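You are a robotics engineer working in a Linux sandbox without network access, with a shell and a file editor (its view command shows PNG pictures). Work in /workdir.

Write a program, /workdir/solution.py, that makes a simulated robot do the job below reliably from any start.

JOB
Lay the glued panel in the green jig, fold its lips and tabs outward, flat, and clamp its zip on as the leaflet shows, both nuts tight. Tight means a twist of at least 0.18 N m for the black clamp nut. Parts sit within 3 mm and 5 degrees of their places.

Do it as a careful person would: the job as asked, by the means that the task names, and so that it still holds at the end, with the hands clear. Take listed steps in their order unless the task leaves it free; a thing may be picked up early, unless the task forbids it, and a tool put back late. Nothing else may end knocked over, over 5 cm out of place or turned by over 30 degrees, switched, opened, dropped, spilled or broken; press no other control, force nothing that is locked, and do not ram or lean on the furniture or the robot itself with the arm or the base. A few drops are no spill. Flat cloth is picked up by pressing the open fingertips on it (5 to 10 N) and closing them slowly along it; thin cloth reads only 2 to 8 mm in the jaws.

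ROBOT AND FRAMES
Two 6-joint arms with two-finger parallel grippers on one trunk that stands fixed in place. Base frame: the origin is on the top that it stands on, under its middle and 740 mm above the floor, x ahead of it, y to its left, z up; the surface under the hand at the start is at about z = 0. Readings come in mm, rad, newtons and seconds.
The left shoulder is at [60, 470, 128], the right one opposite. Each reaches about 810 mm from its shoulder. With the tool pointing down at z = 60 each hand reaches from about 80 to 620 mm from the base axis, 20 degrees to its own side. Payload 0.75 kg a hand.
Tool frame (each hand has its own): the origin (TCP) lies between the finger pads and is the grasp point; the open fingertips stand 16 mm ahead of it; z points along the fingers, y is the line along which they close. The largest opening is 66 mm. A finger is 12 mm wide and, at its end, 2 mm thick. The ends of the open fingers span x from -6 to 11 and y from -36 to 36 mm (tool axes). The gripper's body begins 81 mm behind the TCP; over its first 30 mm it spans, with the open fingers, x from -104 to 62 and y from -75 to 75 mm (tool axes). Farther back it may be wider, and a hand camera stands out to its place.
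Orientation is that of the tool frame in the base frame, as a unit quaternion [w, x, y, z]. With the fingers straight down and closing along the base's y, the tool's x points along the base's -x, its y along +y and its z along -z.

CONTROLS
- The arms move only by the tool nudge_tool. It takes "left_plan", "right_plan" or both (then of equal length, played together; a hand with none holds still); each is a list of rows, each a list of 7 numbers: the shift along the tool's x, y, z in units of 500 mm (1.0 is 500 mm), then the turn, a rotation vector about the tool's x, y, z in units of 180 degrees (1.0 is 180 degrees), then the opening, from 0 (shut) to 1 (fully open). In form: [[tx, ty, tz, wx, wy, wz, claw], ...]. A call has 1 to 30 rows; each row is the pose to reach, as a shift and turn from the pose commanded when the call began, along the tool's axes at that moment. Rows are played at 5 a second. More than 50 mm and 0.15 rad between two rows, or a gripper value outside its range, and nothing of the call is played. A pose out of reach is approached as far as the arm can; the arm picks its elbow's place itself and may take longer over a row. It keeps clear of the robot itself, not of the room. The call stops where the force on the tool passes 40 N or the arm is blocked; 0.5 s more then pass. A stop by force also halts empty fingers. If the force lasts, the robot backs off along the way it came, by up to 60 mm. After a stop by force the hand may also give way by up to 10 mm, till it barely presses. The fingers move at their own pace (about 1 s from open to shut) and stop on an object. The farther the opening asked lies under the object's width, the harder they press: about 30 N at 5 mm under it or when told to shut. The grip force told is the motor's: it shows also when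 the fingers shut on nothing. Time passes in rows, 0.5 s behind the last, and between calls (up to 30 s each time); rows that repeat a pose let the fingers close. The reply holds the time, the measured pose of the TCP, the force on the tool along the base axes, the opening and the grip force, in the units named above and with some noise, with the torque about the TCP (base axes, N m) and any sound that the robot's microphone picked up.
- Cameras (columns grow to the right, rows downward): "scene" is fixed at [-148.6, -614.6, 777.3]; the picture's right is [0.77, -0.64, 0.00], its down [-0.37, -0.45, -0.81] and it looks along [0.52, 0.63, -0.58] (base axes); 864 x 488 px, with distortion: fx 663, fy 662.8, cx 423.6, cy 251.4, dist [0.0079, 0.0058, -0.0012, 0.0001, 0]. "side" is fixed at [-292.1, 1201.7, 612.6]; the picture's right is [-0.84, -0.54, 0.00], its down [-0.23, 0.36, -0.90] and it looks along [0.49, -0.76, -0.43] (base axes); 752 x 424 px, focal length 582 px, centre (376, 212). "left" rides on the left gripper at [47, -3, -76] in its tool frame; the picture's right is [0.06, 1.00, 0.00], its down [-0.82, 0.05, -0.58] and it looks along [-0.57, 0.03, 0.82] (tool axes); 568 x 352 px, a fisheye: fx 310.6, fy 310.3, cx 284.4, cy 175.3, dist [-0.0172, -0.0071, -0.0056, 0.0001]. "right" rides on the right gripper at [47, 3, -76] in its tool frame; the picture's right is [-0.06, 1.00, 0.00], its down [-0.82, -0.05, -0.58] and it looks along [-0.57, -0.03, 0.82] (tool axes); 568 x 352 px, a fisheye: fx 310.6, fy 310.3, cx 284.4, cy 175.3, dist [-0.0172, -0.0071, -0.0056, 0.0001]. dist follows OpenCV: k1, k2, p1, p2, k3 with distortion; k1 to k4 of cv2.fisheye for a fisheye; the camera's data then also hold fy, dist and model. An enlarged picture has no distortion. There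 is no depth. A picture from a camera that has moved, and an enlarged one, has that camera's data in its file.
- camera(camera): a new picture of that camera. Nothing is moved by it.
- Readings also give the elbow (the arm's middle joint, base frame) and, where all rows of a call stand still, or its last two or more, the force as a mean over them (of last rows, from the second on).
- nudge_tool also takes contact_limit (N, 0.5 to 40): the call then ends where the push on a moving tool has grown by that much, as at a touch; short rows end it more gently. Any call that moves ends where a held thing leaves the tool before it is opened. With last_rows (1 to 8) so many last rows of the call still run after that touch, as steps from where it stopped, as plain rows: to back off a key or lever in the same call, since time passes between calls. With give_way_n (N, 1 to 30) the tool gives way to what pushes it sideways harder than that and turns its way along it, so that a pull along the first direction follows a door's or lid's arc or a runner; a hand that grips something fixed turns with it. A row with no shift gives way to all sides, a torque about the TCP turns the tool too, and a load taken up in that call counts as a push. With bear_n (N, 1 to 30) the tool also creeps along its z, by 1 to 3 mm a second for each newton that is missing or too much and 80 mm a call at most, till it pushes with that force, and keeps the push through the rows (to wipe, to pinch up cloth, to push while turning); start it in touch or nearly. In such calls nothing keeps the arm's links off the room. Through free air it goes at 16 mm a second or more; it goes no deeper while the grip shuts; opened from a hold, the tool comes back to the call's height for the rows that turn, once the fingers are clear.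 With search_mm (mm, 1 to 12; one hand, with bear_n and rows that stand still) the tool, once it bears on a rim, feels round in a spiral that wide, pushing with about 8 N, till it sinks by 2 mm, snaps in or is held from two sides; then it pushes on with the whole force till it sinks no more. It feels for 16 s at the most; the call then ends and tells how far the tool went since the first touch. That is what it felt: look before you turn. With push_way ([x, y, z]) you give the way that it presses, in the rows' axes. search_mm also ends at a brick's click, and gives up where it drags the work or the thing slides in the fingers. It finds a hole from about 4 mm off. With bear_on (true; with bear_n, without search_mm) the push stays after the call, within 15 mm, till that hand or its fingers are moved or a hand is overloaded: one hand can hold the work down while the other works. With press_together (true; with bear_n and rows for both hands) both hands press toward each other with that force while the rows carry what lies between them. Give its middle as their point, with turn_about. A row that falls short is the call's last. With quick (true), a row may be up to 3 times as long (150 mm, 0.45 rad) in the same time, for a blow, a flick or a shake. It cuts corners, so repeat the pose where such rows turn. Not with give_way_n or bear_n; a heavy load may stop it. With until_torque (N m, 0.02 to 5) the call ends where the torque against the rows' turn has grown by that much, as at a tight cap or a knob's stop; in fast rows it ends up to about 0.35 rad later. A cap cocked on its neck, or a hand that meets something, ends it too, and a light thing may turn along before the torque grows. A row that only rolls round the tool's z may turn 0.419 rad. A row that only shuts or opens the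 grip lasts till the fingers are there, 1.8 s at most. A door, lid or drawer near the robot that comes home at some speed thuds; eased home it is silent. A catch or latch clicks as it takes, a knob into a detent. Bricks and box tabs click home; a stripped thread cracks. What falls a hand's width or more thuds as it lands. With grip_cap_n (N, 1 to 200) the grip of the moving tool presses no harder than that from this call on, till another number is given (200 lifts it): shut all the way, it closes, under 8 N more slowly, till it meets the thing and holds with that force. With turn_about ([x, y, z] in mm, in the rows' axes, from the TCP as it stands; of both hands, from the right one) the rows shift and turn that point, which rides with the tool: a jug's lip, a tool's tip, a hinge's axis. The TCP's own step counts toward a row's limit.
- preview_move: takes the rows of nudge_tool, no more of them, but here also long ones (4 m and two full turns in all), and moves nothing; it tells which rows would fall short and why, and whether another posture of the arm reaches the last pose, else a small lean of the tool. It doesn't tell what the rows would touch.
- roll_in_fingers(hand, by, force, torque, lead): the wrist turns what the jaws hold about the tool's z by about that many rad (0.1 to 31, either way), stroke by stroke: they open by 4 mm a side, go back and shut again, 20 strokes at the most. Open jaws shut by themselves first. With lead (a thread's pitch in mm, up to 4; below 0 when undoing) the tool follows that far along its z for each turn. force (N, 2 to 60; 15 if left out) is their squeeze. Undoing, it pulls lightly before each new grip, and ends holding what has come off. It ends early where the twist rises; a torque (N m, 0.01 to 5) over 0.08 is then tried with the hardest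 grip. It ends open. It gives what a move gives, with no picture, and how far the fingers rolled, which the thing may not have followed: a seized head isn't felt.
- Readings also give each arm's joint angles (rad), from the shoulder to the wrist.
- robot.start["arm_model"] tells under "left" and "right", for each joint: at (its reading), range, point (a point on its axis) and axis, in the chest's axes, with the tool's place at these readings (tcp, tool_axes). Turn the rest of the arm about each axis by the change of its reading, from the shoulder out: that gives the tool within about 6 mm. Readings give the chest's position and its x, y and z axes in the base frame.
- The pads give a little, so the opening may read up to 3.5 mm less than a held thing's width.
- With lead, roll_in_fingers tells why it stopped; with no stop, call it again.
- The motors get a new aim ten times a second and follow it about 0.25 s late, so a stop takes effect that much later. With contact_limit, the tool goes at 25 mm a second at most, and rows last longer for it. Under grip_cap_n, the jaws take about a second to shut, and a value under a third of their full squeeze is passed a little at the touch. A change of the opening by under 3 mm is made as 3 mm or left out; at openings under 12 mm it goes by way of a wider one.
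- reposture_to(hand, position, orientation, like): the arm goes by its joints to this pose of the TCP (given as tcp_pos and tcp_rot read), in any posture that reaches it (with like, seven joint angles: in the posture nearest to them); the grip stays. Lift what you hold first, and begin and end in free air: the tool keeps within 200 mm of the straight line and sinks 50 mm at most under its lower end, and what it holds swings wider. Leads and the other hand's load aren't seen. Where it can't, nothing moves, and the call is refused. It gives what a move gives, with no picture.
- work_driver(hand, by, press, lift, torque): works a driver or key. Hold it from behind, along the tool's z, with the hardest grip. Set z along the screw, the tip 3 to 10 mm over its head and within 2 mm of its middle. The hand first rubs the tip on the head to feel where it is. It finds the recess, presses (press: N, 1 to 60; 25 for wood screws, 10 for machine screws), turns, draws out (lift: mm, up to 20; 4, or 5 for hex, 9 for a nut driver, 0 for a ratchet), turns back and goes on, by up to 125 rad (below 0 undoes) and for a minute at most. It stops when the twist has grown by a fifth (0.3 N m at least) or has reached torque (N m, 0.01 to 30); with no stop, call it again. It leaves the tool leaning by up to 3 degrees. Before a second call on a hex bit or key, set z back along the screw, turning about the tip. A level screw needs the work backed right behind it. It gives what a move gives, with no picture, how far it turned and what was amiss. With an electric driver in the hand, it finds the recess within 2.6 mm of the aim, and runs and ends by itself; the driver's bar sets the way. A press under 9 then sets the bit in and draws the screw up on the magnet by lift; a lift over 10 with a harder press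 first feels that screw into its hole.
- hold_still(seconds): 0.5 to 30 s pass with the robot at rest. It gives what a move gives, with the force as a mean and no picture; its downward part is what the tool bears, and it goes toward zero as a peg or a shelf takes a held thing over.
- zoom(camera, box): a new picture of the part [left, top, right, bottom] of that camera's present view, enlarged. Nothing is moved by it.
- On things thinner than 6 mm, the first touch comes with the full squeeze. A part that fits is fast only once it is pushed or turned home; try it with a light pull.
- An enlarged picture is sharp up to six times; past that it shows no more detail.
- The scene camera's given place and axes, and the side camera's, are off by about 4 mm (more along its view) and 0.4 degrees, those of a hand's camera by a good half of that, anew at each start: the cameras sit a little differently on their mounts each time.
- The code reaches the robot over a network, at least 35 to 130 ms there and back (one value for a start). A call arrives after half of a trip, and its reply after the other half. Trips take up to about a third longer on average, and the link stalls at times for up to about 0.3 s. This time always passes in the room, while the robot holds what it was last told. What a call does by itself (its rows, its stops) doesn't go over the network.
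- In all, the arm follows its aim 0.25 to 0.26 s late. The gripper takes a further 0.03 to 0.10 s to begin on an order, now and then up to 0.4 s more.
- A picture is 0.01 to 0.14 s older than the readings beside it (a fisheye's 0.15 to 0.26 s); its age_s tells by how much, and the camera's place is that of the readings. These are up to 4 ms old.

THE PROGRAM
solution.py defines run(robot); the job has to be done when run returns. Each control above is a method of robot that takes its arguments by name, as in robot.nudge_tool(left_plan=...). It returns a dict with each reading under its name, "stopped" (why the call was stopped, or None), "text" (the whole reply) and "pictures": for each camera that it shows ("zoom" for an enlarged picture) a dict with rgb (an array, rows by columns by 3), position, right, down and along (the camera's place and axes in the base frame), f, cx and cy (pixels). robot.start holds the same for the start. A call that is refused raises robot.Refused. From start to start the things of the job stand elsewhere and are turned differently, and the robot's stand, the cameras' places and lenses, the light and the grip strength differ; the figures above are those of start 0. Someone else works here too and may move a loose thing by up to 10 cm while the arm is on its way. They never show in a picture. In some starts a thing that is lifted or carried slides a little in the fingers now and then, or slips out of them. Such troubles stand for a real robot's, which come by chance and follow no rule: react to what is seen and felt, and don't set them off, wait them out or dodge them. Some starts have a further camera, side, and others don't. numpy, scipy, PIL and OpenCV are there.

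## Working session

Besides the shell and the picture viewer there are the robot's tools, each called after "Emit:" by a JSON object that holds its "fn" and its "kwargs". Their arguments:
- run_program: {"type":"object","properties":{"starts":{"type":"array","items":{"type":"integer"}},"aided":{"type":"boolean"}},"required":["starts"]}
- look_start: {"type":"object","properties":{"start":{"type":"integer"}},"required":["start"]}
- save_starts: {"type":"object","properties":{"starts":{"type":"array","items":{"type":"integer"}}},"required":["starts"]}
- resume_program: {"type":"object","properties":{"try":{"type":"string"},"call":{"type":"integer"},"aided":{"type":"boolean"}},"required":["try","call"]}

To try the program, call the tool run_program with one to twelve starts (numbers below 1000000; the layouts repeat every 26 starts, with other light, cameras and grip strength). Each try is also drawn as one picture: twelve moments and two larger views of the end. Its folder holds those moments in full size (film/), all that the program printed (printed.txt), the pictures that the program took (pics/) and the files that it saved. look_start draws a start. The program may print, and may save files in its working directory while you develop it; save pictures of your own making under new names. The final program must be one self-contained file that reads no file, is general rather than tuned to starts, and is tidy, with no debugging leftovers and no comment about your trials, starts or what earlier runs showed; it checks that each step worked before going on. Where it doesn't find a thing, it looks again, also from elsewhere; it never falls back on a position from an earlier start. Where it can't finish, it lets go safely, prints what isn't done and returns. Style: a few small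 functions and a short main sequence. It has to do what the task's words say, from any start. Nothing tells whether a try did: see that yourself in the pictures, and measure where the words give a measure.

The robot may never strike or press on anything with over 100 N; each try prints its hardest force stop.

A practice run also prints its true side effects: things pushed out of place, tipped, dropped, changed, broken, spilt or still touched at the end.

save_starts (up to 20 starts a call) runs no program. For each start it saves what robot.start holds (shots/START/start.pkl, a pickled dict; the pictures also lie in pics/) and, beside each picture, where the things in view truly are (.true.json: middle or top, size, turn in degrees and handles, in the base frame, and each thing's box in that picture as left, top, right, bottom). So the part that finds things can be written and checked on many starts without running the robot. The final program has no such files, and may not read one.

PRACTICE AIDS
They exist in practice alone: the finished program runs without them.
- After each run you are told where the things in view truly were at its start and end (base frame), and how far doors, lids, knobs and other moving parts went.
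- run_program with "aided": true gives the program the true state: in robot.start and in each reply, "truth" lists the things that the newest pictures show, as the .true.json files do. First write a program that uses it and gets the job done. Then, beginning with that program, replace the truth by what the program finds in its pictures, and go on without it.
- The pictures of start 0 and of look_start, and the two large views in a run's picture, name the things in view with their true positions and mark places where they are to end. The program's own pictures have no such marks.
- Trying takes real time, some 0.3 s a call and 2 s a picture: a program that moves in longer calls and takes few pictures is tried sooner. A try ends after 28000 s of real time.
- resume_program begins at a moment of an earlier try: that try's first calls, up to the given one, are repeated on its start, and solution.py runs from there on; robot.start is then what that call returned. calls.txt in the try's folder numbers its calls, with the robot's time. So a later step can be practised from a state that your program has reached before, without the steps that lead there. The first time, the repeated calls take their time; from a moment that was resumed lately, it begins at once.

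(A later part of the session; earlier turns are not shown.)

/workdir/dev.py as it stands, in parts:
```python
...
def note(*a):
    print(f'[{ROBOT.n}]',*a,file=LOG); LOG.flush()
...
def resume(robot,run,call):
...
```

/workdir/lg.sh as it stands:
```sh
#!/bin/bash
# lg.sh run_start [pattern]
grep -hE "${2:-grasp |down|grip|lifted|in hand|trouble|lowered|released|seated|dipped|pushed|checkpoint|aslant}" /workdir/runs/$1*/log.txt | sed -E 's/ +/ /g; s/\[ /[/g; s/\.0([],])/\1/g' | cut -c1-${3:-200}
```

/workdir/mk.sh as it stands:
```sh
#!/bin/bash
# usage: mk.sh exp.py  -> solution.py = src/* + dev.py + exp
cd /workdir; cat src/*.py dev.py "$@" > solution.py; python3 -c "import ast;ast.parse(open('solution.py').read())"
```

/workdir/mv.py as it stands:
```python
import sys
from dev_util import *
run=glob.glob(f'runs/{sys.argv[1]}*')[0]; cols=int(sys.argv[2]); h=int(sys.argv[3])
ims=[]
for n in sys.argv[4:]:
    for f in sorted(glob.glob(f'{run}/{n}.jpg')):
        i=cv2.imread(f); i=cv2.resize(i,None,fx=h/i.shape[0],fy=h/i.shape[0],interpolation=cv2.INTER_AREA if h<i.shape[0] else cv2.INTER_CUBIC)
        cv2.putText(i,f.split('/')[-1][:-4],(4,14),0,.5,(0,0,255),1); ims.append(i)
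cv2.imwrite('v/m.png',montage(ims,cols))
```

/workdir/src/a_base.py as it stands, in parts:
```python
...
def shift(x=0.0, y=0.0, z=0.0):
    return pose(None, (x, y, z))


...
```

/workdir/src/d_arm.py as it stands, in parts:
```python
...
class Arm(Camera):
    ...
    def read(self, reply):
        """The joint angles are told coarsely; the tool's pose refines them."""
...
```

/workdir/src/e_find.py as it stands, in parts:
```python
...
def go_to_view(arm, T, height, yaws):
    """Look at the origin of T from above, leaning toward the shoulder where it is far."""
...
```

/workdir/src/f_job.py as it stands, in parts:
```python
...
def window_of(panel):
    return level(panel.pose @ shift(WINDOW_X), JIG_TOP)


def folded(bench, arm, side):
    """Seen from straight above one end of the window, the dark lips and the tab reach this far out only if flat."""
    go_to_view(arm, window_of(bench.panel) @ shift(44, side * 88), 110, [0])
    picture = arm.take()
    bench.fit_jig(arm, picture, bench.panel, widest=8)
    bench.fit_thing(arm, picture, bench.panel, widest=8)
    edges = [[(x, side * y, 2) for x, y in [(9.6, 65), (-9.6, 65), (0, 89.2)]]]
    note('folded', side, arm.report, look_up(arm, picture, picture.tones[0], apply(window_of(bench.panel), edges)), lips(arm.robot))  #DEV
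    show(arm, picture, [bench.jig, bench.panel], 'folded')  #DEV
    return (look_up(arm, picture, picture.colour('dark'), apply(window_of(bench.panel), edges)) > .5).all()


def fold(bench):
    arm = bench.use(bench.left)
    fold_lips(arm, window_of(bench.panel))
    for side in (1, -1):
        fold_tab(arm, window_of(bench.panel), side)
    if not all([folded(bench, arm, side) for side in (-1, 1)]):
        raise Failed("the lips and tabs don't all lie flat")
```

Emit:
{"fn": "run_program", "kwargs": {"starts": [26,27,28,29,30,31,32,33,34,35,36,38], "aided": true}}

```text
start 26: the program ran to its end; ended at 274 s after 134 calls; force stops 0; side effects: none; picture: runs/053_start26/film.png
truly, at the start (base frame, mm): glued purse panel middle [341.0, 488.0, 15.0], turned -89.0 degrees; black zip middle [383.0, -82.0, 17.0], turned -19.0 degrees; white stiffener frame middle [362.0, -144.0, 15.0], turned -19.0 degrees; red press pad middle [438.0, 169.0, 17.0], turned -92.0 degrees; press bar middle [502.0, 168.0, 18.0], turned -92.0 degrees; black clamp nut middle [187.0, 311.0, 8.0], turned 86.0 degrees; black clamp nut middle [575.0, 447.0, 8.0], turned 150.0 degrees; letter r type middle [388.0, -461.0, 20.0], turned 90.0 degrees; letter m type middle [442.0, -483.0, 20.0], turned -90.0 degrees; letter e type middle [388.0, -417.0, 20.0], turned -90.0 degrees; letter t type middle [442.0, -439.0, 20.0], turned -90.0 degrees; type board middle [415.0, -505.0, 5.0], turned -90.0 degrees; leaflet middle [609.0, -505.0, 133.0], turned -90.0 degrees; slotted plate middle [370.0, -315.0, 17.0], turned 0.0 degrees; plate rest middle [370.0, -315.0, 7.0], turned -90.0 degrees; lower window lip middle [365.0, 489.0, 19.0], turned to 68.0 degrees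 (shut 0.0, open 110.0)
truly, at the end (base frame, mm): glued purse panel middle [305.0, 164.0, 21.0], turned -91.0 degrees; black zip middle [383.0, -82.0, 17.0], turned -19.0 degrees; white stiffener frame middle [362.0, -144.0, 15.0], turned -19.0 degrees; red press pad middle [438.0, 169.0, 17.0], turned -92.0 degrees; press bar middle [502.0, 168.0, 18.0], turned -92.0 degrees; black clamp nut middle [187.0, 311.0, 8.0], turned 86.0 degrees; black clamp nut middle [575.0, 447.0, 8.0], turned 150.0 degrees; panel rest middle [341.0, 488.0, 7.0], turned -89.0 degrees; letter r type middle [388.0, -461.0, 20.0], turned 90.0 degrees; letter e type middle [388.0, -417.0, 20.0], turned -90.0 degrees; letter t type middle [442.0, -439.0, 20.0], turned -90.0 degrees; letter m type middle [442.0, -483.0, 20.0], turned -90.0 degrees; type board middle [415.0, -505.0, 5.0], turned -90.0 degrees; slotted plate middle [370.0, -315.0, 17.0], turned 0.0 degrees; plate rest middle [370.0, -315.0, 7.0], turned -90.0 degrees; first end tab middle [336.0, 251.0, 22.0], turned to -0.0 degrees (shut 0.0, open 110.0)
truly, parts that move: lower window lip turns from 0 (shut) to 110 (open) degrees: 68 at the start, -0 to 68 on the way, -0 at the end; upper window lip turns from 0 (shut) to 110 (open) degrees: 68 at the start, -0 to 68 on the way, 0 at the end; second end tab turns from 0 (shut) to 110 (open) degrees: 68 at the start, -0 to 68 on the way, -0 at the end; first end tab turns from 0 (shut) to 110 (open) degrees: 68 at the start, -0 to 68 on the way, -0 at the end
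NOT DONE fold the lips and tabs

start 27: the program ran to its end; ended at 299 s after 138 calls; force stops 0; side effects: none; picture: runs/053_start27/film.png
truly, at the start (base frame, mm): glued purse panel middle [335.0, 416.0, 15.0], turned -88.0 degrees; black zip middle [317.0, -147.0, 17.0], turned 34.0 degrees; white stiffener frame middle [354.0, -202.0, 15.0], turned 34.0 degrees; red press pad middle [439.0, 149.0, 17.0], turned -91.0 degrees; press bar middle [503.0, 148.0, 18.0], turned -91.0 degrees; black clamp nut middle [133.0, 341.0, 8.0], turned 90.0 degrees; black clamp nut middle [582.0, 374.0, 8.0], turned -56.0 degrees; zip rest middle [335.0, -174.0, 7.0], turned -56.0 degrees; second end tab middle [368.0, 331.0, 18.0], turned to 68.0 degrees (shut 0.0, open 110.0); bar rest middle [471.0, 148.0, 7.0], turned -91.0 degrees; lower window lip middle [359.0, 417.0, 19.0], turned to 68.0 degrees (shut 0.0, open 110.0); upper window lip middle [372.0, 417.0, 19.0], turned to 68.0 degrees (shut 0.0, open 110.0); panel rest middle [335.0, 416.0, 7.0], turned -88.0 degrees; first end tab middle [362.0, 503.0, 18.0], turned to 68.0 degrees (shut 0.0, open 110.0); leaflet middle [634.0, 115.0, 133.0], turned -90.0 degrees; slotted plate middle [370.0, -365.0, 17.0], turned 0.0 degrees
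truly, at the end (base frame, mm): glued purse panel middle [305.0, 116.0, 21.0], turned -90.0 degrees; black zip middle [317.0, -147.0, 17.0], turned 34.0 degrees; white stiffener frame middle [354.0, -202.0, 15.0], turned 34.0 degrees; red press pad middle [439.0, 149.0, 17.0], turned -91.0 degrees; press bar middle [503.0, 148.0, 18.0], turned -91.0 degrees; black clamp nut middle [133.0, 341.0, 8.0], turned 90.0 degrees; black clamp nut middle [582.0, 374.0, 8.0], turned -56.0 degrees; letter e type middle [388.0, -467.0, 20.0], turned -90.0 degrees; letter r type middle [388.0, -511.0, 20.0], turned 90.0 degrees; panel rest middle [335.0, 416.0, 7.0], turned -88.0 degrees; slotted plate middle [370.0, -365.0, 17.0], turned 0.0 degrees; letter t type middle [442.0, -489.0, 20.0], turned -90.0 degrees; plate rest middle [370.0, -365.0, 7.0], turned -90.0 degrees; letter m type middle [442.0, -533.0, 20.0], turned -90.0 degrees; type board middle [415.0, -555.0, 5.0], turned -90.0 degrees; first end tab middle [335.0, 204.0, 22.0], turned to -0.0 degrees (shut 0.0, open 110.0)
truly, parts that move: second end tab turns from 0 (shut) to 110 (open) degrees: 68 at the start, -0 to 68 on the way, 0 at the end; lower window lip turns from 0 (shut) to 110 (open) degrees: 68 at the start, -0 to 68 on the way, -0 at the end; upper window lip turns from 0 (shut) to 110 (open) degrees: 68 at the start, -0 to 68 on the way, -0 at the end; first end tab turns from 0 (shut) to 110 (open) degrees: 68 at the start, -0 to 68 on the way, -0 at the end
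NOT DONE fold the lips and tabs

start 28: the program ran to its end; ended at 285 s after 136 calls; force stops 0; side effects: none; picture: runs/053_start28/film.png
truly, at the start (base frame, mm): glued purse panel middle [298.0, 412.0, 15.0], turned -76.0 degrees; black zip middle [300.0, -128.0, 17.0], turned -7.0 degrees; white stiffener frame middle [292.0, -194.0, 15.0], turned -7.0 degrees; red press pad middle [438.0, 115.0, 17.0], turned -90.0 degrees; press bar middle [502.0, 115.0, 18.0], turned -90.0 degrees; black clamp nut middle [482.0, 475.0, 8.0], turned 19.0 degrees; black clamp nut middle [471.0, 389.0, 8.0], turned 16.0 degrees; letter e type middle [388.0, -467.0, 20.0], turned -90.0 degrees; letter r type middle [388.0, -511.0, 20.0], turned 90.0 degrees; letter t type middle [442.0, -489.0, 20.0], turned -90.0 degrees; letter m type middle [442.0, -533.0, 20.0], turned -90.0 degrees; slotted plate middle [370.0, -365.0, 17.0], turned 0.0 degrees; type board middle [415.0, -555.0, 5.0], turned -90.0 degrees; plate rest middle [370.0, -365.0, 7.0], turned -90.0 degrees; lower window lip middle [321.0, 418.0, 19.0], turned to 68.0 degrees (shut 0.0, open 110.0); upper window lip middle [334.0, 421.0, 19.0], turned to 68.0 degrees (shut 0.0, open 110.0)
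truly, at the end (base frame, mm): glued purse panel middle [304.0, 115.0, 21.0], turned -90.0 degrees; black zip middle [300.0, -128.0, 17.0], turned -7.0 degrees; white stiffener frame middle [292.0, -194.0, 15.0], turned -7.0 degrees; red press pad middle [438.0, 115.0, 17.0], turned -90.0 degrees; press bar middle [502.0, 115.0, 18.0], turned -90.0 degrees; black clamp nut middle [482.0, 475.0, 8.0], turned 19.0 degrees; black clamp nut middle [471.0, 389.0, 8.0], turned 16.0 degrees; panel rest middle [298.0, 412.0, 7.0], turned -76.0 degrees; letter e type middle [388.0, -467.0, 20.0], turned -90.0 degrees; letter r type middle [388.0, -511.0, 20.0], turned 90.0 degrees; slotted plate middle [370.0, -365.0, 17.0], turned 0.0 degrees; letter t type middle [442.0, -489.0, 20.0], turned -90.0 degrees; plate rest middle [370.0, -365.0, 7.0], turned -90.0 degrees; letter m type middle [442.0, -533.0, 20.0], turned -90.0 degrees; type board middle [415.0, -555.0, 5.0], turned -90.0 degrees; first end tab middle [335.0, 203.0, 22.0], turned to -0.0 degrees (shut 0.0, open 110.0)
truly, parts that move: lower window lip turns from 0 (shut) to 110 (open) degrees: 68 at the start, -0 to 68 on the way, -0 at the end; upper window lip turns from 0 (shut) to 110 (open) degrees: 68 at the start, -0 to 68 on the way, -0 at the end; second end tab turns from 0 (shut) to 110 (open) degrees: 68 at the start, -0 to 68 on the way, -0 at the end; first end tab turns from 0 (shut) to 110 (open) degrees: 68 at the start, -0 to 68 on the way, -0 at the end
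NOT DONE fold the lips and tabs

start 29: the program ran to its end; ended at 288 s after 147 calls; force stops 0; side effects: none; picture: runs/053_start29/film.png
truly, at the start (base frame, mm): glued purse panel middle [320.0, 402.0, 15.0], turned -91.0 degrees; black zip middle [223.0, -78.0, 17.0], turned -23.0 degrees; white stiffener frame middle [197.0, -139.0, 15.0], turned -23.0 degrees; red press pad middle [428.0, 98.0, 17.0], turned -91.0 degrees; press bar middle [492.0, 97.0, 18.0], turned -91.0 degrees; black clamp nut middle [426.0, 416.0, 8.0], turned 67.0 degrees; black clamp nut middle [444.0, 296.0, 8.0], turned 142.0 degrees; letter e type middle [388.0, -467.0, 20.0], turned -90.0 degrees; letter r type middle [388.0, -511.0, 20.0], turned 90.0 degrees; letter t type middle [442.0, -489.0, 20.0], turned -90.0 degrees; letter m type middle [442.0, -533.0, 20.0], turned -90.0 degrees; slotted plate middle [370.0, -365.0, 17.0], turned 0.0 degrees; type board middle [415.0, -555.0, 5.0], turned -90.0 degrees; plate rest middle [370.0, -365.0, 7.0], turned -90.0 degrees; leaflet middle [609.0, -555.0, 133.0], turned -90.0 degrees; lower window lip middle [344.0, 401.0, 19.0], turned to 68.0 degrees (shut 0.0, open 110.0)
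truly, at the end (base frame, mm): glued purse panel middle [305.0, 114.0, 21.0], turned -90.0 degrees; black zip middle [223.0, -78.0, 17.0], turned -23.0 degrees; white stiffener frame middle [197.0, -139.0, 15.0], turned -23.0 degrees; red press pad middle [428.0, 98.0, 17.0], turned -91.0 degrees; press bar middle [492.0, 97.0, 18.0], turned -91.0 degrees; black clamp nut middle [426.0, 416.0, 8.0], turned 67.0 degrees; black clamp nut middle [444.0, 296.0, 8.0], turned 142.0 degrees; panel rest middle [320.0, 402.0, 7.0], turned -91.0 degrees; letter e type middle [388.0, -467.0, 20.0], turned -90.0 degrees; letter r type middle [388.0, -511.0, 20.0], turned 90.0 degrees; slotted plate middle [370.0, -365.0, 17.0], turned 0.0 degrees; plate rest middle [370.0, -365.0, 7.0], turned -90.0 degrees; letter t type middle [442.0, -489.0, 20.0], turned -90.0 degrees; letter m type middle [442.0, -533.0, 20.0], turned -90.0 degrees; type board middle [415.0, -555.0, 5.0], turned -90.0 degrees; first end tab middle [336.0, 202.0, 22.0], turned to -0.0 degrees (shut 0.0, open 110.0)
truly, parts that move: lower window lip turns from 0 (shut) to 110 (open) degrees: 68 at the start, -0 to 68 on the way, -0 at the end; upper window lip turns from 0 (shut) to 110 (open) degrees: 68 at the start, -0 to 68 on the way, -0 at the end; second end tab turns from 0 (shut) to 110 (open) degrees: 68 at the start, -0 to 68 on the way, 0 at the end; first end tab turns from 0 (shut) to 110 (open) degrees: 68 at the start, -0 to 68 on the way, -0 at the end
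NOT DONE fold the lips and tabs

start 30: the program ran to its end; ended at 345 s after 175 calls; force stops 0; side effects: none; picture: runs/053_start30/film.png
truly, at the start (base frame, mm): glued purse panel middle [232.0, 416.0, 15.0], turned -99.0 degrees; black zip middle [355.0, -118.0, 17.0], turned -20.0 degrees; white stiffener frame middle [332.0, -179.0, 15.0], turned -20.0 degrees; red press pad middle [438.0, 115.0, 17.0], turned -90.0 degrees; press bar middle [502.0, 115.0, 18.0], turned -90.0 degrees; black clamp nut middle [439.0, 270.0, 8.0], turned 130.0 degrees; black clamp nut middle [502.0, 337.0, 8.0], turned -74.0 degrees; letter e type middle [388.0, -467.0, 20.0], turned -90.0 degrees; letter r type middle [388.0, -511.0, 20.0], turned 90.0 degrees; letter t type middle [442.0, -489.0, 20.0], turned -90.0 degrees; letter m type middle [442.0, -533.0, 20.0], turned -90.0 degrees; slotted plate middle [370.0, -365.0, 17.0], turned 0.0 degrees; type board middle [415.0, -555.0, 5.0], turned -90.0 degrees; plate rest middle [370.0, -365.0, 7.0], turned -90.0 degrees; leaflet middle [609.0, -555.0, 133.0], turned -90.0 degrees; upper window lip middle [269.0, 410.0, 19.0], turned to 68.0 degrees (shut 0.0, open 110.0)
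truly, at the end (base frame, mm): glued purse panel middle [305.0, 114.0, 21.0], turned -91.0 degrees; black zip middle [355.0, -118.0, 17.0], turned -20.0 degrees; white stiffener frame middle [332.0, -179.0, 15.0], turned -20.0 degrees; red press pad middle [438.0, 115.0, 17.0], turned -90.0 degrees; press bar middle [502.0, 115.0, 18.0], turned -90.0 degrees; black clamp nut middle [439.0, 270.0, 8.0], turned 130.0 degrees; black clamp nut middle [502.0, 337.0, 8.0], turned -74.0 degrees; panel rest middle [233.0, 416.0, 7.0], turned -99.0 degrees; letter e type middle [388.0, -467.0, 20.0], turned -90.0 degrees; letter r type middle [388.0, -511.0, 20.0], turned 90.0 degrees; slotted plate middle [370.0, -365.0, 17.0], turned 0.0 degrees; plate rest middle [370.0, -365.0, 7.0], turned -90.0 degrees; letter t type middle [442.0, -489.0, 20.0], turned -90.0 degrees; letter m type middle [442.0, -533.0, 20.0], turned -90.0 degrees; type board middle [415.0, -555.0, 5.0], turned -90.0 degrees; first end tab middle [336.0, 201.0, 22.0], turned to -0.0 degrees (shut 0.0, open 110.0)
truly, parts that move: upper window lip turns from 0 (shut) to 110 (open) degrees: 68 at the start, -0 to 68 on the way, -0 at the end; lower window lip turns from 0 (shut) to 110 (open) degrees: 68 at the start, -0 to 68 on the way, -0 at the end; second end tab turns from 0 (shut) to 110 (open) degrees: 68 at the start, -0 to 68 on the way, -0 at the end; first end tab turns from 0 (shut) to 110 (open) degrees: 68 at the start, -0 to 68 on the way, -0 at the end
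NOT DONE fold the lips and tabs

start 31: the program ran to its end; ended at 282 s after 140 calls; force stops 0; side effects: none; picture: runs/053_start31/film.png
truly, at the start (base frame, mm): glued purse panel middle [342.0, 429.0, 15.0], turned -94.0 degrees; black zip middle [313.0, -144.0, 17.0], turned 21.0 degrees; white stiffener frame middle [336.0, -205.0, 15.0], turned 21.0 degrees; red press pad middle [438.0, 115.0, 17.0], turned -90.0 degrees; press bar middle [502.0, 115.0, 18.0], turned -90.0 degrees; black clamp nut middle [460.0, 392.0, 8.0], turned -108.0 degrees; black clamp nut middle [464.0, 472.0, 8.0], turned 59.0 degrees; letter e type middle [388.0, -467.0, 20.0], turned -90.0 degrees; letter r type middle [388.0, -511.0, 20.0], turned 90.0 degrees; letter t type middle [442.0, -489.0, 20.0], turned -90.0 degrees; letter m type middle [442.0, -533.0, 20.0], turned -90.0 degrees; slotted plate middle [370.0, -365.0, 17.0], turned 0.0 degrees; type board middle [415.0, -555.0, 5.0], turned -90.0 degrees; plate rest middle [370.0, -365.0, 7.0], turned -90.0 degrees; leaflet middle [609.0, -555.0, 133.0], turned -90.0 degrees; lower window lip middle [366.0, 428.0, 19.0], turned to 68.0 degrees (shut 0.0, open 110.0)
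truly, at the end (base frame, mm): glued purse panel middle [305.0, 116.0, 21.0], turned -90.0 degrees; black zip middle [313.0, -144.0, 17.0], turned 21.0 degrees; white stiffener frame middle [336.0, -205.0, 15.0], turned 21.0 degrees; red press pad middle [438.0, 115.0, 17.0], turned -90.0 degrees; press bar middle [502.0, 115.0, 18.0], turned -90.0 degrees; black clamp nut middle [460.0, 392.0, 8.0], turned -108.0 degrees; black clamp nut middle [464.0, 472.0, 8.0], turned 59.0 degrees; letter e type middle [388.0, -467.0, 20.0], turned -90.0 degrees; panel rest middle [342.0, 429.0, 7.0], turned -94.0 degrees; letter r type middle [388.0, -511.0, 20.0], turned 90.0 degrees; slotted plate middle [370.0, -365.0, 17.0], turned 0.0 degrees; plate rest middle [370.0, -365.0, 7.0], turned -90.0 degrees; letter t type middle [442.0, -489.0, 20.0], turned -90.0 degrees; letter m type middle [442.0, -533.0, 20.0], turned -90.0 degrees; type board middle [415.0, -555.0, 5.0], turned -90.0 degrees; first end tab middle [335.0, 203.0, 22.0], turned to -0.0 degrees (shut 0.0, open 110.0)
truly, parts that move: lower window lip turns from 0 (shut) to 110 (open) degrees: 68 at the start, -0 to 68 on the way, -0 at the end; upper window lip turns from 0 (shut) to 110 (open) degrees: 68 at the start, -0 to 68 on the way, -0 at the end; second end tab turns from 0 (shut) to 110 (open) degrees: 68 at the start, -0 to 68 on the way, 0 at the end; first end tab turns from 0 (shut) to 110 (open) degrees: 68 at the start, -0 to 68 on the way, -0 at the end
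NOT DONE fold the lips and tabs

start 32: the program ran to its end; ended at 275 s after 137 calls; force stops 0; side effects: none; picture: runs/053_start32/film.png
truly, at the start (base frame, mm): glued purse panel middle [276.0, 423.0, 15.0], turned -104.0 degrees; black zip middle [324.0, -134.0, 17.0], turned 25.0 degrees; white stiffener frame middle [351.0, -194.0, 15.0], turned 25.0 degrees; red press pad middle [438.0, 115.0, 17.0], turned -90.0 degrees; press bar middle [502.0, 115.0, 18.0], turned -90.0 degrees; black clamp nut middle [444.0, 322.0, 8.0], turned -79.0 degrees; black clamp nut middle [447.0, 408.0, 8.0], turned 74.0 degrees; zip rest middle [337.0, -164.0, 7.0], turned -65.0 degrees; bar rest middle [470.0, 115.0, 7.0], turned -90.0 degrees; second end tab middle [285.0, 332.0, 18.0], turned to 68.0 degrees (shut 0.0, open 110.0); lower window lip middle [299.0, 417.0, 19.0], turned to 68.0 degrees (shut 0.0, open 110.0); upper window lip middle [312.0, 414.0, 19.0], turned to 68.0 degrees (shut 0.0, open 110.0); panel rest middle [276.0, 423.0, 7.0], turned -104.0 degrees; first end tab middle [325.0, 499.0, 18.0], turned to 68.0 degrees (shut 0.0, open 110.0); leaflet middle [638.0, 123.0, 133.0], turned -91.0 degrees; slotted plate middle [370.0, -365.0, 17.0], turned 0.0 degrees
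truly, at the end (base frame, mm): glued purse panel middle [305.0, 114.0, 21.0], turned -91.0 degrees; black zip middle [324.0, -134.0, 17.0], turned 25.0 degrees; white stiffener frame middle [351.0, -194.0, 15.0], turned 25.0 degrees; red press pad middle [438.0, 115.0, 17.0], turned -90.0 degrees; press bar middle [502.0, 115.0, 18.0], turned -90.0 degrees; black clamp nut middle [444.0, 322.0, 8.0], turned -79.0 degrees; black clamp nut middle [447.0, 408.0, 8.0], turned 74.0 degrees; letter e type middle [388.0, -467.0, 20.0], turned -90.0 degrees; letter r type middle [388.0, -511.0, 20.0], turned 90.0 degrees; panel rest middle [276.0, 423.0, 7.0], turned -104.0 degrees; slotted plate middle [370.0, -365.0, 17.0], turned 0.0 degrees; letter t type middle [442.0, -489.0, 20.0], turned -90.0 degrees; plate rest middle [370.0, -365.0, 7.0], turned -90.0 degrees; letter m type middle [442.0, -533.0, 20.0], turned -90.0 degrees; type board middle [415.0, -555.0, 5.0], turned -90.0 degrees; first end tab middle [336.0, 201.0, 22.0], turned to -0.0 degrees (shut 0.0, open 110.0)
truly, parts that move: second end tab turns from 0 (shut) to 110 (open) degrees: 68 at the start, -0 to 68 on the way, -0 at the end; lower window lip turns from 0 (shut) to 110 (open) degrees: 68 at the start, -0 to 68 on the way, -0 at the end; upper window lip turns from 0 (shut) to 110 (open) degrees: 68 at the start, -0 to 68 on the way, -0 at the end; first end tab turns from 0 (shut) to 110 (open) degrees: 68 at the start, -0 to 68 on the way, -0 at the end
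NOT DONE fold the lips and tabs

start 33: the program ran to its end; ended at 297 s after 141 calls; force stops 0; side effects: none; picture: runs/053_start33/film.png
truly, at the start (base frame, mm): glued purse panel middle [244.0, 433.0, 15.0], turned -91.0 degrees; black zip middle [224.0, -87.0, 17.0], turned -9.0 degrees; white stiffener frame middle [214.0, -152.0, 15.0], turned -9.0 degrees; red press pad middle [438.0, 115.0, 17.0], turned -90.0 degrees; press bar middle [502.0, 115.0, 18.0], turned -90.0 degrees; black clamp nut middle [433.0, 462.0, 8.0], turned 174.0 degrees; black clamp nut middle [416.0, 315.0, 8.0], turned -116.0 degrees; letter e type middle [388.0, -467.0, 20.0], turned -90.0 degrees; letter r type middle [388.0, -511.0, 20.0], turned 90.0 degrees; letter t type middle [442.0, -489.0, 20.0], turned -90.0 degrees; letter m type middle [442.0, -533.0, 20.0], turned -90.0 degrees; slotted plate middle [370.0, -365.0, 17.0], turned 0.0 degrees; type board middle [415.0, -555.0, 5.0], turned -90.0 degrees; plate rest middle [370.0, -365.0, 7.0], turned -90.0 degrees; leaflet middle [609.0, -555.0, 133.0], turned -90.0 degrees; upper window lip middle [281.0, 432.0, 19.0], turned to 68.0 degrees (shut 0.0, open 110.0)
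truly, at the end (base frame, mm): glued purse panel middle [305.0, 115.0, 21.0], turned -90.0 degrees; black zip middle [224.0, -87.0, 17.0], turned -9.0 degrees; white stiffener frame middle [214.0, -152.0, 15.0], turned -9.0 degrees; red press pad middle [438.0, 115.0, 17.0], turned -90.0 degrees; press bar middle [502.0, 115.0, 18.0], turned -90.0 degrees; black clamp nut middle [433.0, 462.0, 8.0], turned 174.0 degrees; black clamp nut middle [416.0, 315.0, 8.0], turned -116.0 degrees; panel rest middle [244.0, 433.0, 7.0], turned -91.0 degrees; letter e type middle [388.0, -467.0, 20.0], turned -90.0 degrees; letter r type middle [388.0, -511.0, 20.0], turned 90.0 degrees; slotted plate middle [370.0, -365.0, 17.0], turned 0.0 degrees; letter t type middle [442.0, -489.0, 20.0], turned -90.0 degrees; plate rest middle [370.0, -365.0, 7.0], turned -90.0 degrees; letter m type middle [442.0, -533.0, 20.0], turned -90.0 degrees; type board middle [415.0, -555.0, 5.0], turned -90.0 degrees; first end tab middle [336.0, 202.0, 22.0], turned to -0.0 degrees (shut 0.0, open 110.0)
truly, parts that move: upper window lip turns from 0 (shut) to 110 (open) degrees: 68 at the start, -0 to 68 on the way, -0 at the end; lower window lip turns from 0 (shut) to 110 (open) degrees: 68 at the start, -0 to 68 on the way, -0 at the end; second end tab turns from 0 (shut) to 110 (open) degrees: 68 at the start, -0 to 68 on the way, 0 at the end; first end tab turns from 0 (shut) to 110 (open) degrees: 68 at the start, -0 to 68 on the way, -0 at the end
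NOT DONE fold the lips and tabs

start 34: the program ran to its end; ended at 356 s after 172 calls; force stops 0; side effects: none; picture: runs/053_start34/film.png
truly, at the start (base frame, mm): glued purse panel middle [287.0, 515.0, 15.0], turned -101.0 degrees; black zip middle [397.0, -34.0, 17.0], turned -19.0 degrees; white stiffener frame middle [375.0, -96.0, 15.0], turned -19.0 degrees; red press pad middle [438.0, 215.0, 17.0], turned -90.0 degrees; press bar middle [502.0, 215.0, 18.0], turned -90.0 degrees; black clamp nut middle [479.0, 526.0, 8.0], turned 110.0 degrees; black clamp nut middle [248.0, 236.0, 8.0], turned -157.0 degrees; letter m type middle [442.0, -433.0, 20.0], turned -90.0 degrees; letter r type middle [388.0, -411.0, 20.0], turned 90.0 degrees; type board middle [415.0, -455.0, 5.0], turned -90.0 degrees; letter t type middle [442.0, -389.0, 20.0], turned -90.0 degrees; letter e type middle [388.0, -367.0, 20.0], turned -90.0 degrees; leaflet middle [609.0, -455.0, 133.0], turned -90.0 degrees; slotted plate middle [370.0, -265.0, 17.0], turned 0.0 degrees; plate rest middle [370.0, -265.0, 7.0], turned -90.0 degrees; upper window lip middle [324.0, 508.0, 19.0], turned to 68.0 degrees (shut 0.0, open 110.0)
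truly, at the end (base frame, mm): glued purse panel middle [305.0, 215.0, 21.0], turned -90.0 degrees; black zip middle [397.0, -34.0, 17.0], turned -19.0 degrees; white stiffener frame middle [375.0, -96.0, 15.0], turned -19.0 degrees; red press pad middle [438.0, 215.0, 17.0], turned -90.0 degrees; press bar middle [502.0, 215.0, 18.0], turned -90.0 degrees; black clamp nut middle [479.0, 526.0, 8.0], turned 110.0 degrees; black clamp nut middle [167.0, 215.0, 8.0], turned -144.0 degrees; panel rest middle [287.0, 515.0, 7.0], turned -101.0 degrees; letter r type middle [388.0, -411.0, 20.0], turned 90.0 degrees; letter e type middle [388.0, -367.0, 20.0], turned -90.0 degrees; type board middle [415.0, -455.0, 5.0], turned -90.0 degrees; letter m type middle [442.0, -433.0, 20.0], turned -90.0 degrees; letter t type middle [442.0, -389.0, 20.0], turned -90.0 degrees; first end tab middle [336.0, 302.0, 22.0], turned to -0.0 degrees (shut 0.0, open 110.0); slotted plate middle [370.0, -265.0, 17.0], turned 0.0 degrees; plate rest middle [370.0, -265.0, 7.0], turned -90.0 degrees
truly, parts that move: upper window lip turns from 0 (shut) to 110 (open) degrees: 68 at the start, -0 to 68 on the way, -0 at the end; lower window lip turns from 0 (shut) to 110 (open) degrees: 68 at the start, -0 to 68 on the way, -0 at the end; second end tab turns from 0 (shut) to 110 (open) degrees: 68 at the start, -0 to 68 on the way, 0 at the end; first end tab turns from 0 (shut) to 110 (open) degrees: 68 at the start, -0 to 68 on the way, -0 at the end
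NOT DONE fold the lips and tabs

start 35: the program ran to its end; ended at 296 s after 146 calls; force stops 0; side effects: none; picture: runs/053_start35/film.png
truly, at the start (base frame, mm): glued purse panel middle [311.0, 412.0, 15.0], turned -90.0 degrees; black zip middle [287.0, -105.0, 17.0], turned -15.0 degrees; white stiffener frame middle [270.0, -169.0, 15.0], turned -15.0 degrees; red press pad middle [430.0, 105.0, 17.0], turned -92.0 degrees; press bar middle [494.0, 103.0, 18.0], turned -92.0 degrees; black clamp nut middle [470.0, 441.0, 8.0], turned -74.0 degrees; black clamp nut middle [102.0, 273.0, 8.0], turned 130.0 degrees; letter e type middle [388.0, -467.0, 20.0], turned -90.0 degrees; letter r type middle [388.0, -511.0, 20.0], turned 90.0 degrees; letter t type middle [442.0, -489.0, 20.0], turned -90.0 degrees; letter m type middle [442.0, -533.0, 20.0], turned -90.0 degrees; slotted plate middle [370.0, -365.0, 17.0], turned 0.0 degrees; type board middle [415.0, -555.0, 5.0], turned -90.0 degrees; plate rest middle [370.0, -365.0, 7.0], turned -90.0 degrees; leaflet middle [609.0, -555.0, 133.0], turned -90.0 degrees; lower window lip middle [335.0, 413.0, 19.0], turned to 68.0 degrees (shut 0.0, open 110.0)
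truly, at the end (base frame, mm): glued purse panel middle [305.0, 115.0, 21.0], turned -90.0 degrees; black zip middle [287.0, -105.0, 17.0], turned -15.0 degrees; white stiffener frame middle [270.0, -169.0, 15.0], turned -15.0 degrees; red press pad middle [430.0, 105.0, 17.0], turned -92.0 degrees; press bar middle [494.0, 103.0, 18.0], turned -92.0 degrees; black clamp nut middle [470.0, 441.0, 8.0], turned -74.0 degrees; black clamp nut middle [102.0, 273.0, 8.0], turned 130.0 degrees; panel rest middle [311.0, 412.0, 7.0], turned -90.0 degrees; letter e type middle [388.0, -467.0, 20.0], turned -90.0 degrees; letter r type middle [388.0, -511.0, 20.0], turned 90.0 degrees; slotted plate middle [370.0, -365.0, 17.0], turned 0.0 degrees; plate rest middle [370.0, -365.0, 7.0], turned -90.0 degrees; letter t type middle [442.0, -489.0, 20.0], turned -90.0 degrees; letter m type middle [442.0, -533.0, 20.0], turned -90.0 degrees; type board middle [415.0, -555.0, 5.0], turned -90.0 degrees; first end tab middle [335.0, 202.0, 22.0], turned to -0.0 degrees (shut 0.0, open 110.0)
truly, parts that move: lower window lip turns from 0 (shut) to 110 (open) degrees: 68 at the start, -0 to 68 on the way, -0 at the end; upper window lip turns from 0 (shut) to 110 (open) degrees: 68 at the start, -0 to 68 on the way, -0 at the end; second end tab turns from 0 (shut) to 110 (open) degrees: 68 at the start, -0 to 68 on the way, 0 at the end; first end tab turns from 0 (shut) to 110 (open) degrees: 68 at the start, -0 to 68 on the way, -0 at the end
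NOT DONE fold the lips and tabs

start 36: the program ran to its end; ended at 295 s after 146 calls; force stops 0; side effects: none; picture: runs/053_start36/film.png
truly, at the start (base frame, mm): glued purse panel middle [299.0, 475.0, 15.0], turned -82.0 degrees; black zip middle [196.0, -60.0, 17.0], turned -9.0 degrees; white stiffener frame middle [185.0, -125.0, 15.0], turned -9.0 degrees; red press pad middle [376.0, 145.0, 17.0], turned -90.0 degrees; press bar middle [440.0, 145.0, 18.0], turned -90.0 degrees; black clamp nut middle [177.0, 357.0, 8.0], turned 15.0 degrees; black clamp nut middle [497.0, 444.0, 8.0], turned 108.0 degrees; letter m type middle [392.0, -483.0, 20.0], turned -90.0 degrees; letter t type middle [392.0, -439.0, 20.0], turned -90.0 degrees; letter r type middle [338.0, -461.0, 20.0], turned 90.0 degrees; leaflet middle [559.0, -505.0, 133.0], turned -90.0 degrees; letter e type middle [338.0, -417.0, 20.0], turned -90.0 degrees; type board middle [365.0, -505.0, 5.0], turned -90.0 degrees; slotted plate middle [320.0, -315.0, 17.0], turned 0.0 degrees; plate rest middle [320.0, -315.0, 7.0], turned -90.0 degrees; lower window lip middle [322.0, 479.0, 19.0], turned to 68.0 degrees (shut 0.0, open 110.0)
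truly, at the end (base frame, mm): glued purse panel middle [255.0, 165.0, 21.0], turned -90.0 degrees; black zip middle [196.0, -60.0, 17.0], turned -9.0 degrees; white stiffener frame middle [185.0, -125.0, 15.0], turned -9.0 degrees; red press pad middle [376.0, 145.0, 17.0], turned -90.0 degrees; press bar middle [440.0, 145.0, 18.0], turned -90.0 degrees; black clamp nut middle [177.0, 357.0, 8.0], turned 15.0 degrees; black clamp nut middle [497.0, 444.0, 8.0], turned 108.0 degrees; letter r type middle [338.0, -461.0, 20.0], turned 90.0 degrees; panel rest middle [299.0, 475.0, 7.0], turned -82.0 degrees; letter e type middle [338.0, -417.0, 20.0], turned -90.0 degrees; letter m type middle [392.0, -483.0, 20.0], turned -90.0 degrees; letter t type middle [392.0, -439.0, 20.0], turned -90.0 degrees; type board middle [365.0, -505.0, 5.0], turned -90.0 degrees; slotted plate middle [320.0, -315.0, 17.0], turned 0.0 degrees; plate rest middle [320.0, -315.0, 7.0], turned -90.0 degrees; leaflet middle [559.0, -505.0, 133.0], turned -90.0 degrees
truly, parts that move: lower window lip turns from 0 (shut) to 110 (open) degrees: 68 at the start, -0 to 68 on the way, -0 at the end; upper window lip turns from 0 (shut) to 110 (open) degrees: 68 at the start, -0 to 68 on the way, -0 at the end; second end tab turns from 0 (shut) to 110 (open) degrees: 68 at the start, -0 to 68 on the way, -0 at the end; first end tab turns from 0 (shut) to 110 (open) degrees: 68 at the start, -0 to 68 on the way, 0 at the end
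NOT DONE fold the lips and tabs

start 38: the program ran to its end; ended at 283 s after 140 calls; force stops 0; side effects: none; picture: runs/053_start38/film.png
truly, at the start (base frame, mm): glued purse panel middle [262.0, 402.0, 15.0], turned -81.0 degrees; black zip middle [270.0, -143.0, 17.0], turned -25.0 degrees; white stiffener frame middle [241.0, -202.0, 15.0], turned -25.0 degrees; red press pad middle [431.0, 112.0, 17.0], turned -89.0 degrees; press bar middle [495.0, 114.0, 18.0], turned -89.0 degrees; black clamp nut middle [432.0, 310.0, 8.0], turned -48.0 degrees; black clamp nut middle [522.0, 421.0, 8.0], turned 77.0 degrees; zip rest middle [255.0, -172.0, 7.0], turned -115.0 degrees; upper window lip middle [298.0, 407.0, 19.0], turned to 68.0 degrees (shut 0.0, open 110.0); lower window lip middle [285.0, 405.0, 19.0], turned to 68.0 degrees (shut 0.0, open 110.0); bar rest middle [463.0, 113.0, 7.0], turned -89.0 degrees; panel rest middle [262.0, 402.0, 7.0], turned -81.0 degrees; second end tab middle [305.0, 322.0, 18.0], turned to 68.0 degrees (shut 0.0, open 110.0); leaflet middle [631.0, 148.0, 133.0], turned -90.0 degrees; slotted plate middle [370.0, -365.0, 17.0], turned 0.0 degrees; plate rest middle [370.0, -365.0, 7.0], turned -90.0 degrees
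truly, at the end (base frame, mm): glued purse panel middle [305.0, 114.0, 21.0], turned -90.0 degrees; black zip middle [270.0, -143.0, 17.0], turned -25.0 degrees; white stiffener frame middle [241.0, -202.0, 15.0], turned -25.0 degrees; red press pad middle [431.0, 112.0, 17.0], turned -89.0 degrees; press bar middle [495.0, 114.0, 18.0], turned -89.0 degrees; black clamp nut middle [432.0, 310.0, 8.0], turned -48.0 degrees; black clamp nut middle [522.0, 421.0, 8.0], turned 77.0 degrees; letter e type middle [388.0, -467.0, 20.0], turned -90.0 degrees; letter r type middle [388.0, -511.0, 20.0], turned 90.0 degrees; panel rest middle [262.0, 402.0, 7.0], turned -81.0 degrees; slotted plate middle [370.0, -365.0, 17.0], turned 0.0 degrees; plate rest middle [370.0, -365.0, 7.0], turned -90.0 degrees; letter t type middle [442.0, -489.0, 20.0], turned -90.0 degrees; letter m type middle [442.0, -533.0, 20.0], turned -90.0 degrees; type board middle [415.0, -555.0, 5.0], turned -90.0 degrees; first end tab middle [336.0, 201.0, 22.0], turned to -0.0 degrees (shut 0.0, open 110.0)
truly, parts that move: upper window lip turns from 0 (shut) to 110 (open) degrees: 68 at the start, -0 to 68 on the way, -0 at the end; lower window lip turns from 0 (shut) to 110 (open) degrees: 68 at the start, -0 to 68 on the way, -0 at the end; second end tab turns from 0 (shut) to 110 (open) degrees: 68 at the start, 0 to 68 on the way, -0 at the end; first end tab turns from 0 (shut) to 110 (open) degrees: 68 at the start, -0 to 68 on the way, -0 at the end
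NOT DONE fold the lips and tabs
```

```bash
cd /workdir && for s in 26 27 28 29 30 31; do ./lg.sh 053_start$s 'folded' 120 | head -2; done; python3 mv.py 053_start26 2 420 '*folded*' | tail -1
```

```text
[76] folded -1 4.8 71/82 e22/29 s0.12 [[-1.02 nan nan]] [-0, -0, -0, 0.1]
[78] folded 1 1.8 69/76 e18/23 s0.11 [[-1.06 nan nan]] [-0, -0, -0, 0.1]
[78] folded -1 2.6 70/77 e20/24 s0.11 [[-1.05 nan nan]] [-0, -0, -0, 3.2]
[80] folded 1 0.5 60/72 e17/19 s0.07 [[nan nan nan]] [-0, -0, -0, 3.2]
[78] folded -1 2.1 68/80 e19/27 s-0.02 [[-1.04 nan nan]] [-0, -0, -0, 0.3]
[80] folded 1 1.7 69/76 e18/23 s0.06 [[-1.21 nan nan]] [-0, -0, -0, 0.3]
[84] folded -1 3.3 67/79 e19/26 s0.06 [[-1.03 nan nan]] [-0, -0, 0, 4.9]
[86] folded 1 1.3 69/74 e19/21 s-0.03 [[nan nan nan]] [-0, -0, 0, 4.9]
[119] folded -1 13.1 61/81 e14/28 s0.36 [[-1.01 nan nan]] [-0, -0, 0, -0]
[121] folded 1 4.0 61/74 e13/21 s0.30 [[nan nan nan]] [-0, -0, 0, -0]
[83] folded -1 8.0 73/83 e26/30 s0.34 [[-1.08 nan nan]] [-0, -0, 0, -0]
[85] folded 1 1.9 71/74 e22/21 s0.29 [[-1.09 nan nan]] [-0, -0, 0, -0]
```

View /workdir/v/m.png

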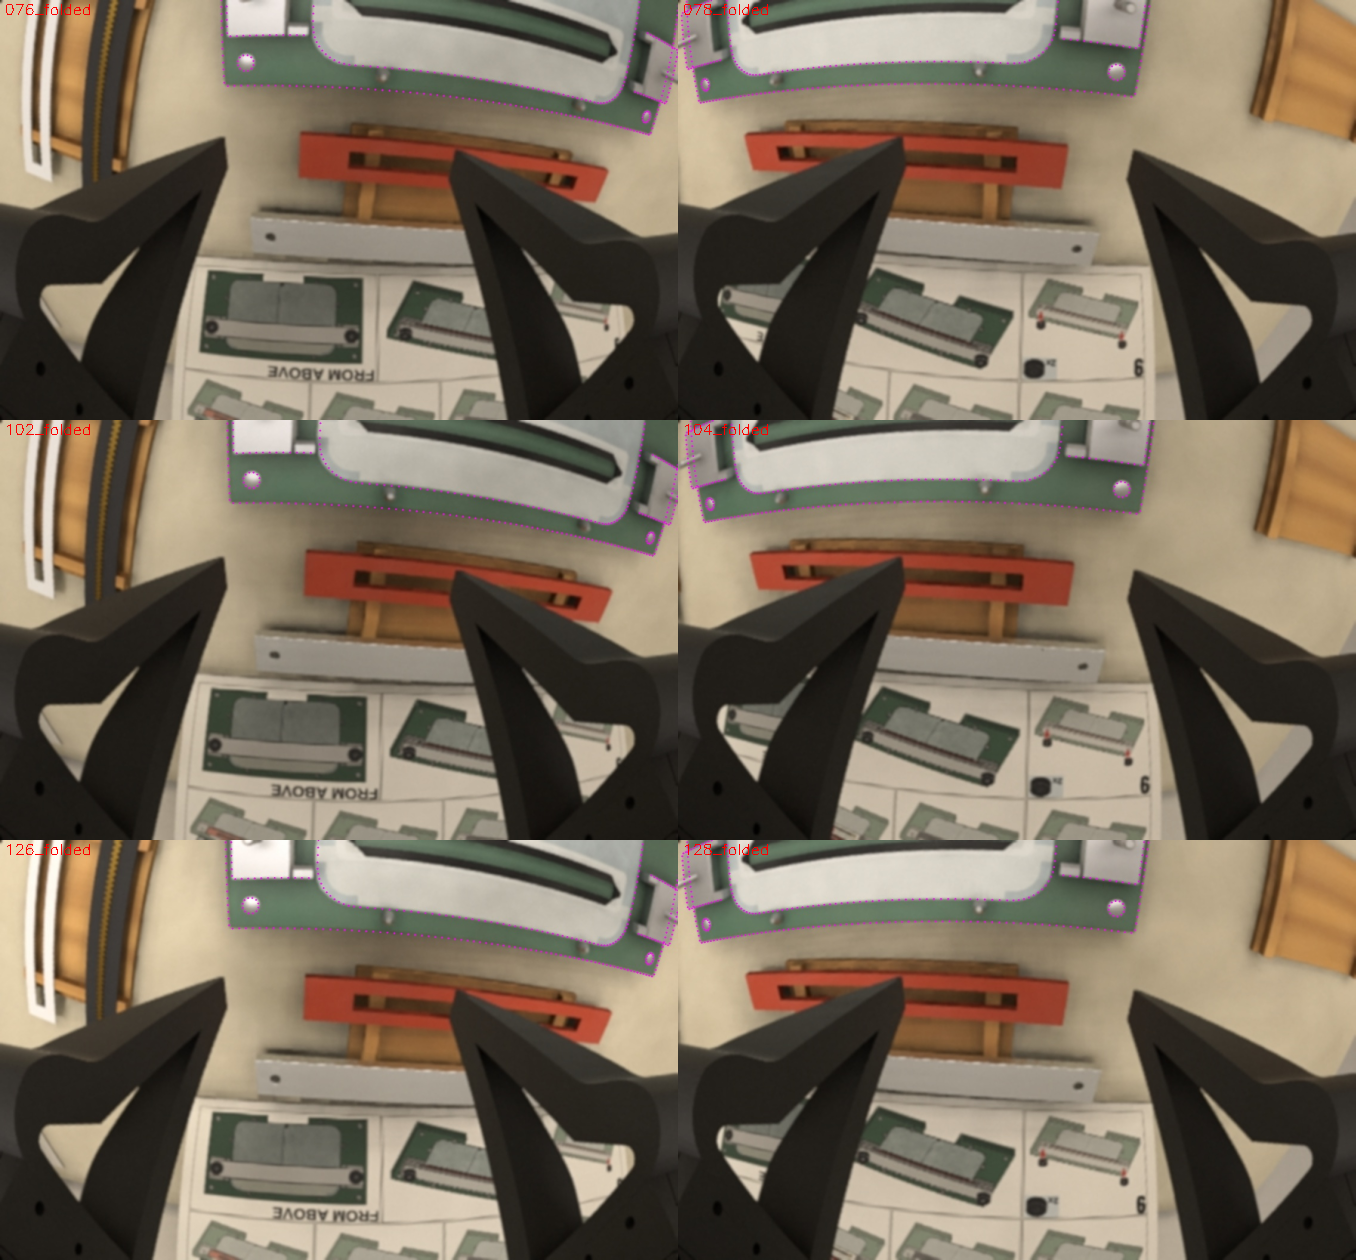

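```bash
cd /workdir && python3 - <<'EOF'
p='src/f_job.py'; s=open(p).read()
s=s.replace("""    \"\"\"Seen from straight above one end of the window, the dark lips and the tab reach this far out only if flat.\"\"\"
    go_to_view(arm, window_of(bench.panel) @ shift(44, side * 88), 110, [0])""","""    \"\"\"Seen from above one end of the window, the dark lips and the tab reach this far out only if they lie flat.\"\"\"
    go_to_view(arm, window_of(bench.panel) @ shift(y=side * 88), 110, [0])""")
s=s.replace("[(9.6, 65), (-9.6, 65), (0, 89.2)]","[(9.6, 65), (-9, 65), (0, 89)]")
open(p,'w').write(s)
EOF
cat > e9.py <<'EOF'
def main(robot):
    b=resume(robot,RUN,CALL)
    for s in (1,-1): note(folded(b,b.left,s))
    fold(b)
RUN,CALL='051_start3',58
EOF
./mk.sh e9.py
```

```text
(no output)
```

Emit:
{"fn": "resume_program", "kwargs": {"try": "051_start3", "call": 58, "aided": true}}

```text
start 3: the program ran to its end; ended at 163 s after 25 calls; force stops 0; side effects: none; picture: runs/054_start3/film.png
truly, at the start (base frame, mm): glued purse panel middle [320.0, 402.0, 15.0], turned -91.0 degrees; black zip middle [223.0, -78.0, 17.0], turned -23.0 degrees; white stiffener frame middle [197.0, -139.0, 15.0], turned -23.0 degrees; red press pad middle [428.0, 98.0, 17.0], turned -91.0 degrees; press bar middle [492.0, 97.0, 18.0], turned -91.0 degrees; black clamp nut middle [426.0, 416.0, 8.0], turned 67.0 degrees; black clamp nut middle [444.0, 296.0, 8.0], turned 142.0 degrees; letter e type middle [388.0, -467.0, 20.0], turned -90.0 degrees; letter r type middle [388.0, -511.0, 20.0], turned 90.0 degrees; letter t type middle [442.0, -489.0, 20.0], turned -90.0 degrees; letter m type middle [442.0, -533.0, 20.0], turned -90.0 degrees;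 slotted plate middle [370.0, -365.0, 17.0], turned 0.0 degrees; type board middle [415.0, -555.0, 5.0], turned -90.0 degrees; plate rest middle [370.0, -365.0, 7.0], turned -90.0 degrees; upper window lip middle [357.0, 401.0, 19.0], turned to 68.0 degrees (shut 0.0, open 110.0); lower window lip middle [344.0, 401.0, 19.0], turned to 68.0 degrees (shut 0.0, open 110.0)
truly, at the end (base frame, mm): glued purse panel middle [305.0, 114.0, 21.0], turned -90.0 degrees; black zip middle [223.0, -78.0, 17.0], turned -23.0 degrees; white stiffener frame middle [197.0, -139.0, 15.0], turned -23.0 degrees; red press pad middle [428.0, 98.0, 17.0], turned -91.0 degrees; press bar middle [492.0, 97.0, 18.0], turned -91.0 degrees; black clamp nut middle [426.0, 416.0, 8.0], turned 67.0 degrees; black clamp nut middle [444.0, 296.0, 8.0], turned 142.0 degrees; first end tab middle [336.0, 202.0, 22.0], turned to -0.0 degrees (shut 0.0, open 110.0); upper window lip middle [344.0, 114.0, 22.0], turned to 0.1 degrees (shut 0.0, open 110.0); lower window lip middle [327.0, 114.0, 22.0], turned to -0.0 degrees (shut 0.0, open 110.0); letter e type middle [388.0, -467.0, 20.0], turned -90.0 degrees; letter r type middle [388.0, -511.0, 20.0], turned 90.0 degrees; bar rest middle [460.0, 98.0, 7.0], turned -91.0 degrees; second end tab middle [335.0, 27.0, 22.0], turned to 0.0 degrees (shut 0.0, open 110.0); slotted plate middle [370.0, -365.0, 17.0], turned 0.0 degrees; letter t type middle [442.0, -489.0, 20.0], turned -90.0 degrees
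truly, parts that move: upper window lip turns from 0 (shut) to 110 (open) degrees: 68 at the start, 0.1 to 68 on the way, 0.1 at the end; lower window lip turns from 0 (shut) to 110 (open) degrees: 68 at the start, -0 to 68 on the way, -0 at the end; second end tab turns from 0 (shut) to 110 (open) degrees: 68 at the start, -0 to 68 on the way, 0 at the end; first end tab turns from 0 (shut) to 110 (open) degrees: 68 at the start, -0 to 68 on the way, -0 at the end
```

```bash
cd /workdir && ./lg.sh 054_start3 'folded|True|False|tab|lips' 120; for s in 26 27 28 29 30 31 32 33 34 35 36 38; do ./lg.sh 053_start$s '\] tab' 120 | sed -n 2p; done
```

```text
[60] folded 1 0.2 59/61 e41/42 s-0.01 [[-0.47 -0.01 0.08]] [68, 68, 68, 67.5]
[60] False
[62] folded -1 0.1 69/70 e45/46 s0.03 [[-0.69 -0.23 -0.03]] [68, 68, 68, 67.5]
[62] False
[68] lips [-2.7 4.8 -0.2] [68, -0, 68, 0.1]
[73] tab [-0.7 2.4 2.2] [-0, -0, 68, 0.1]
[78] tab [7.4 -10.7 7.2] [-0, -0, -0, 0.1]
[81] folded -1 3.6 48/69 e30/48 s-0.24 [[-1.14 -1.25 -1.32]] [-0, -0, 0, 0.1]
[83] folded 1 6.0 56/62 e37/43 s-0.20 [[-1.3 -1.03 -1.22]] [-0, -0, 0, 0.1]
[73] tab [2.7 -3.8 6.4] [-0, -0, -0, 0.1]
[75] tab [-6. 18.7 5.3] [-0, -0, -0, 5.2]
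[75] tab [-2.8 5.2 0.3] [-0, -0, -0, 0.3]
[81] tab [4.6 -7.5 6.9] [-0, -0, -0, 4.9]
[116] tab [2.4 -3.6 5.9] [-0, -0, -0, -0]
[80] tab [0. 0.2 1.9] [-0, -0, -0, -0]
[76] tab [4.2 -5.4 1.5] [-0, -0, -0, -0]
[77] tab [-4. 8.6 -1.2] [-0, -0, -0, -0]
[112] tab [1.6 -1.9 4.9] [-0, -0, -0, -0]
[86] tab [4.7 -7.4 4.8] [-0, -0, -0, -0]
[81] tab [-1.2 6.3 -0.5] [-0, -0, -0, -0]
[78] tab [0.5 9.6 10.7] [-0, -0, -0, 4.8]
```

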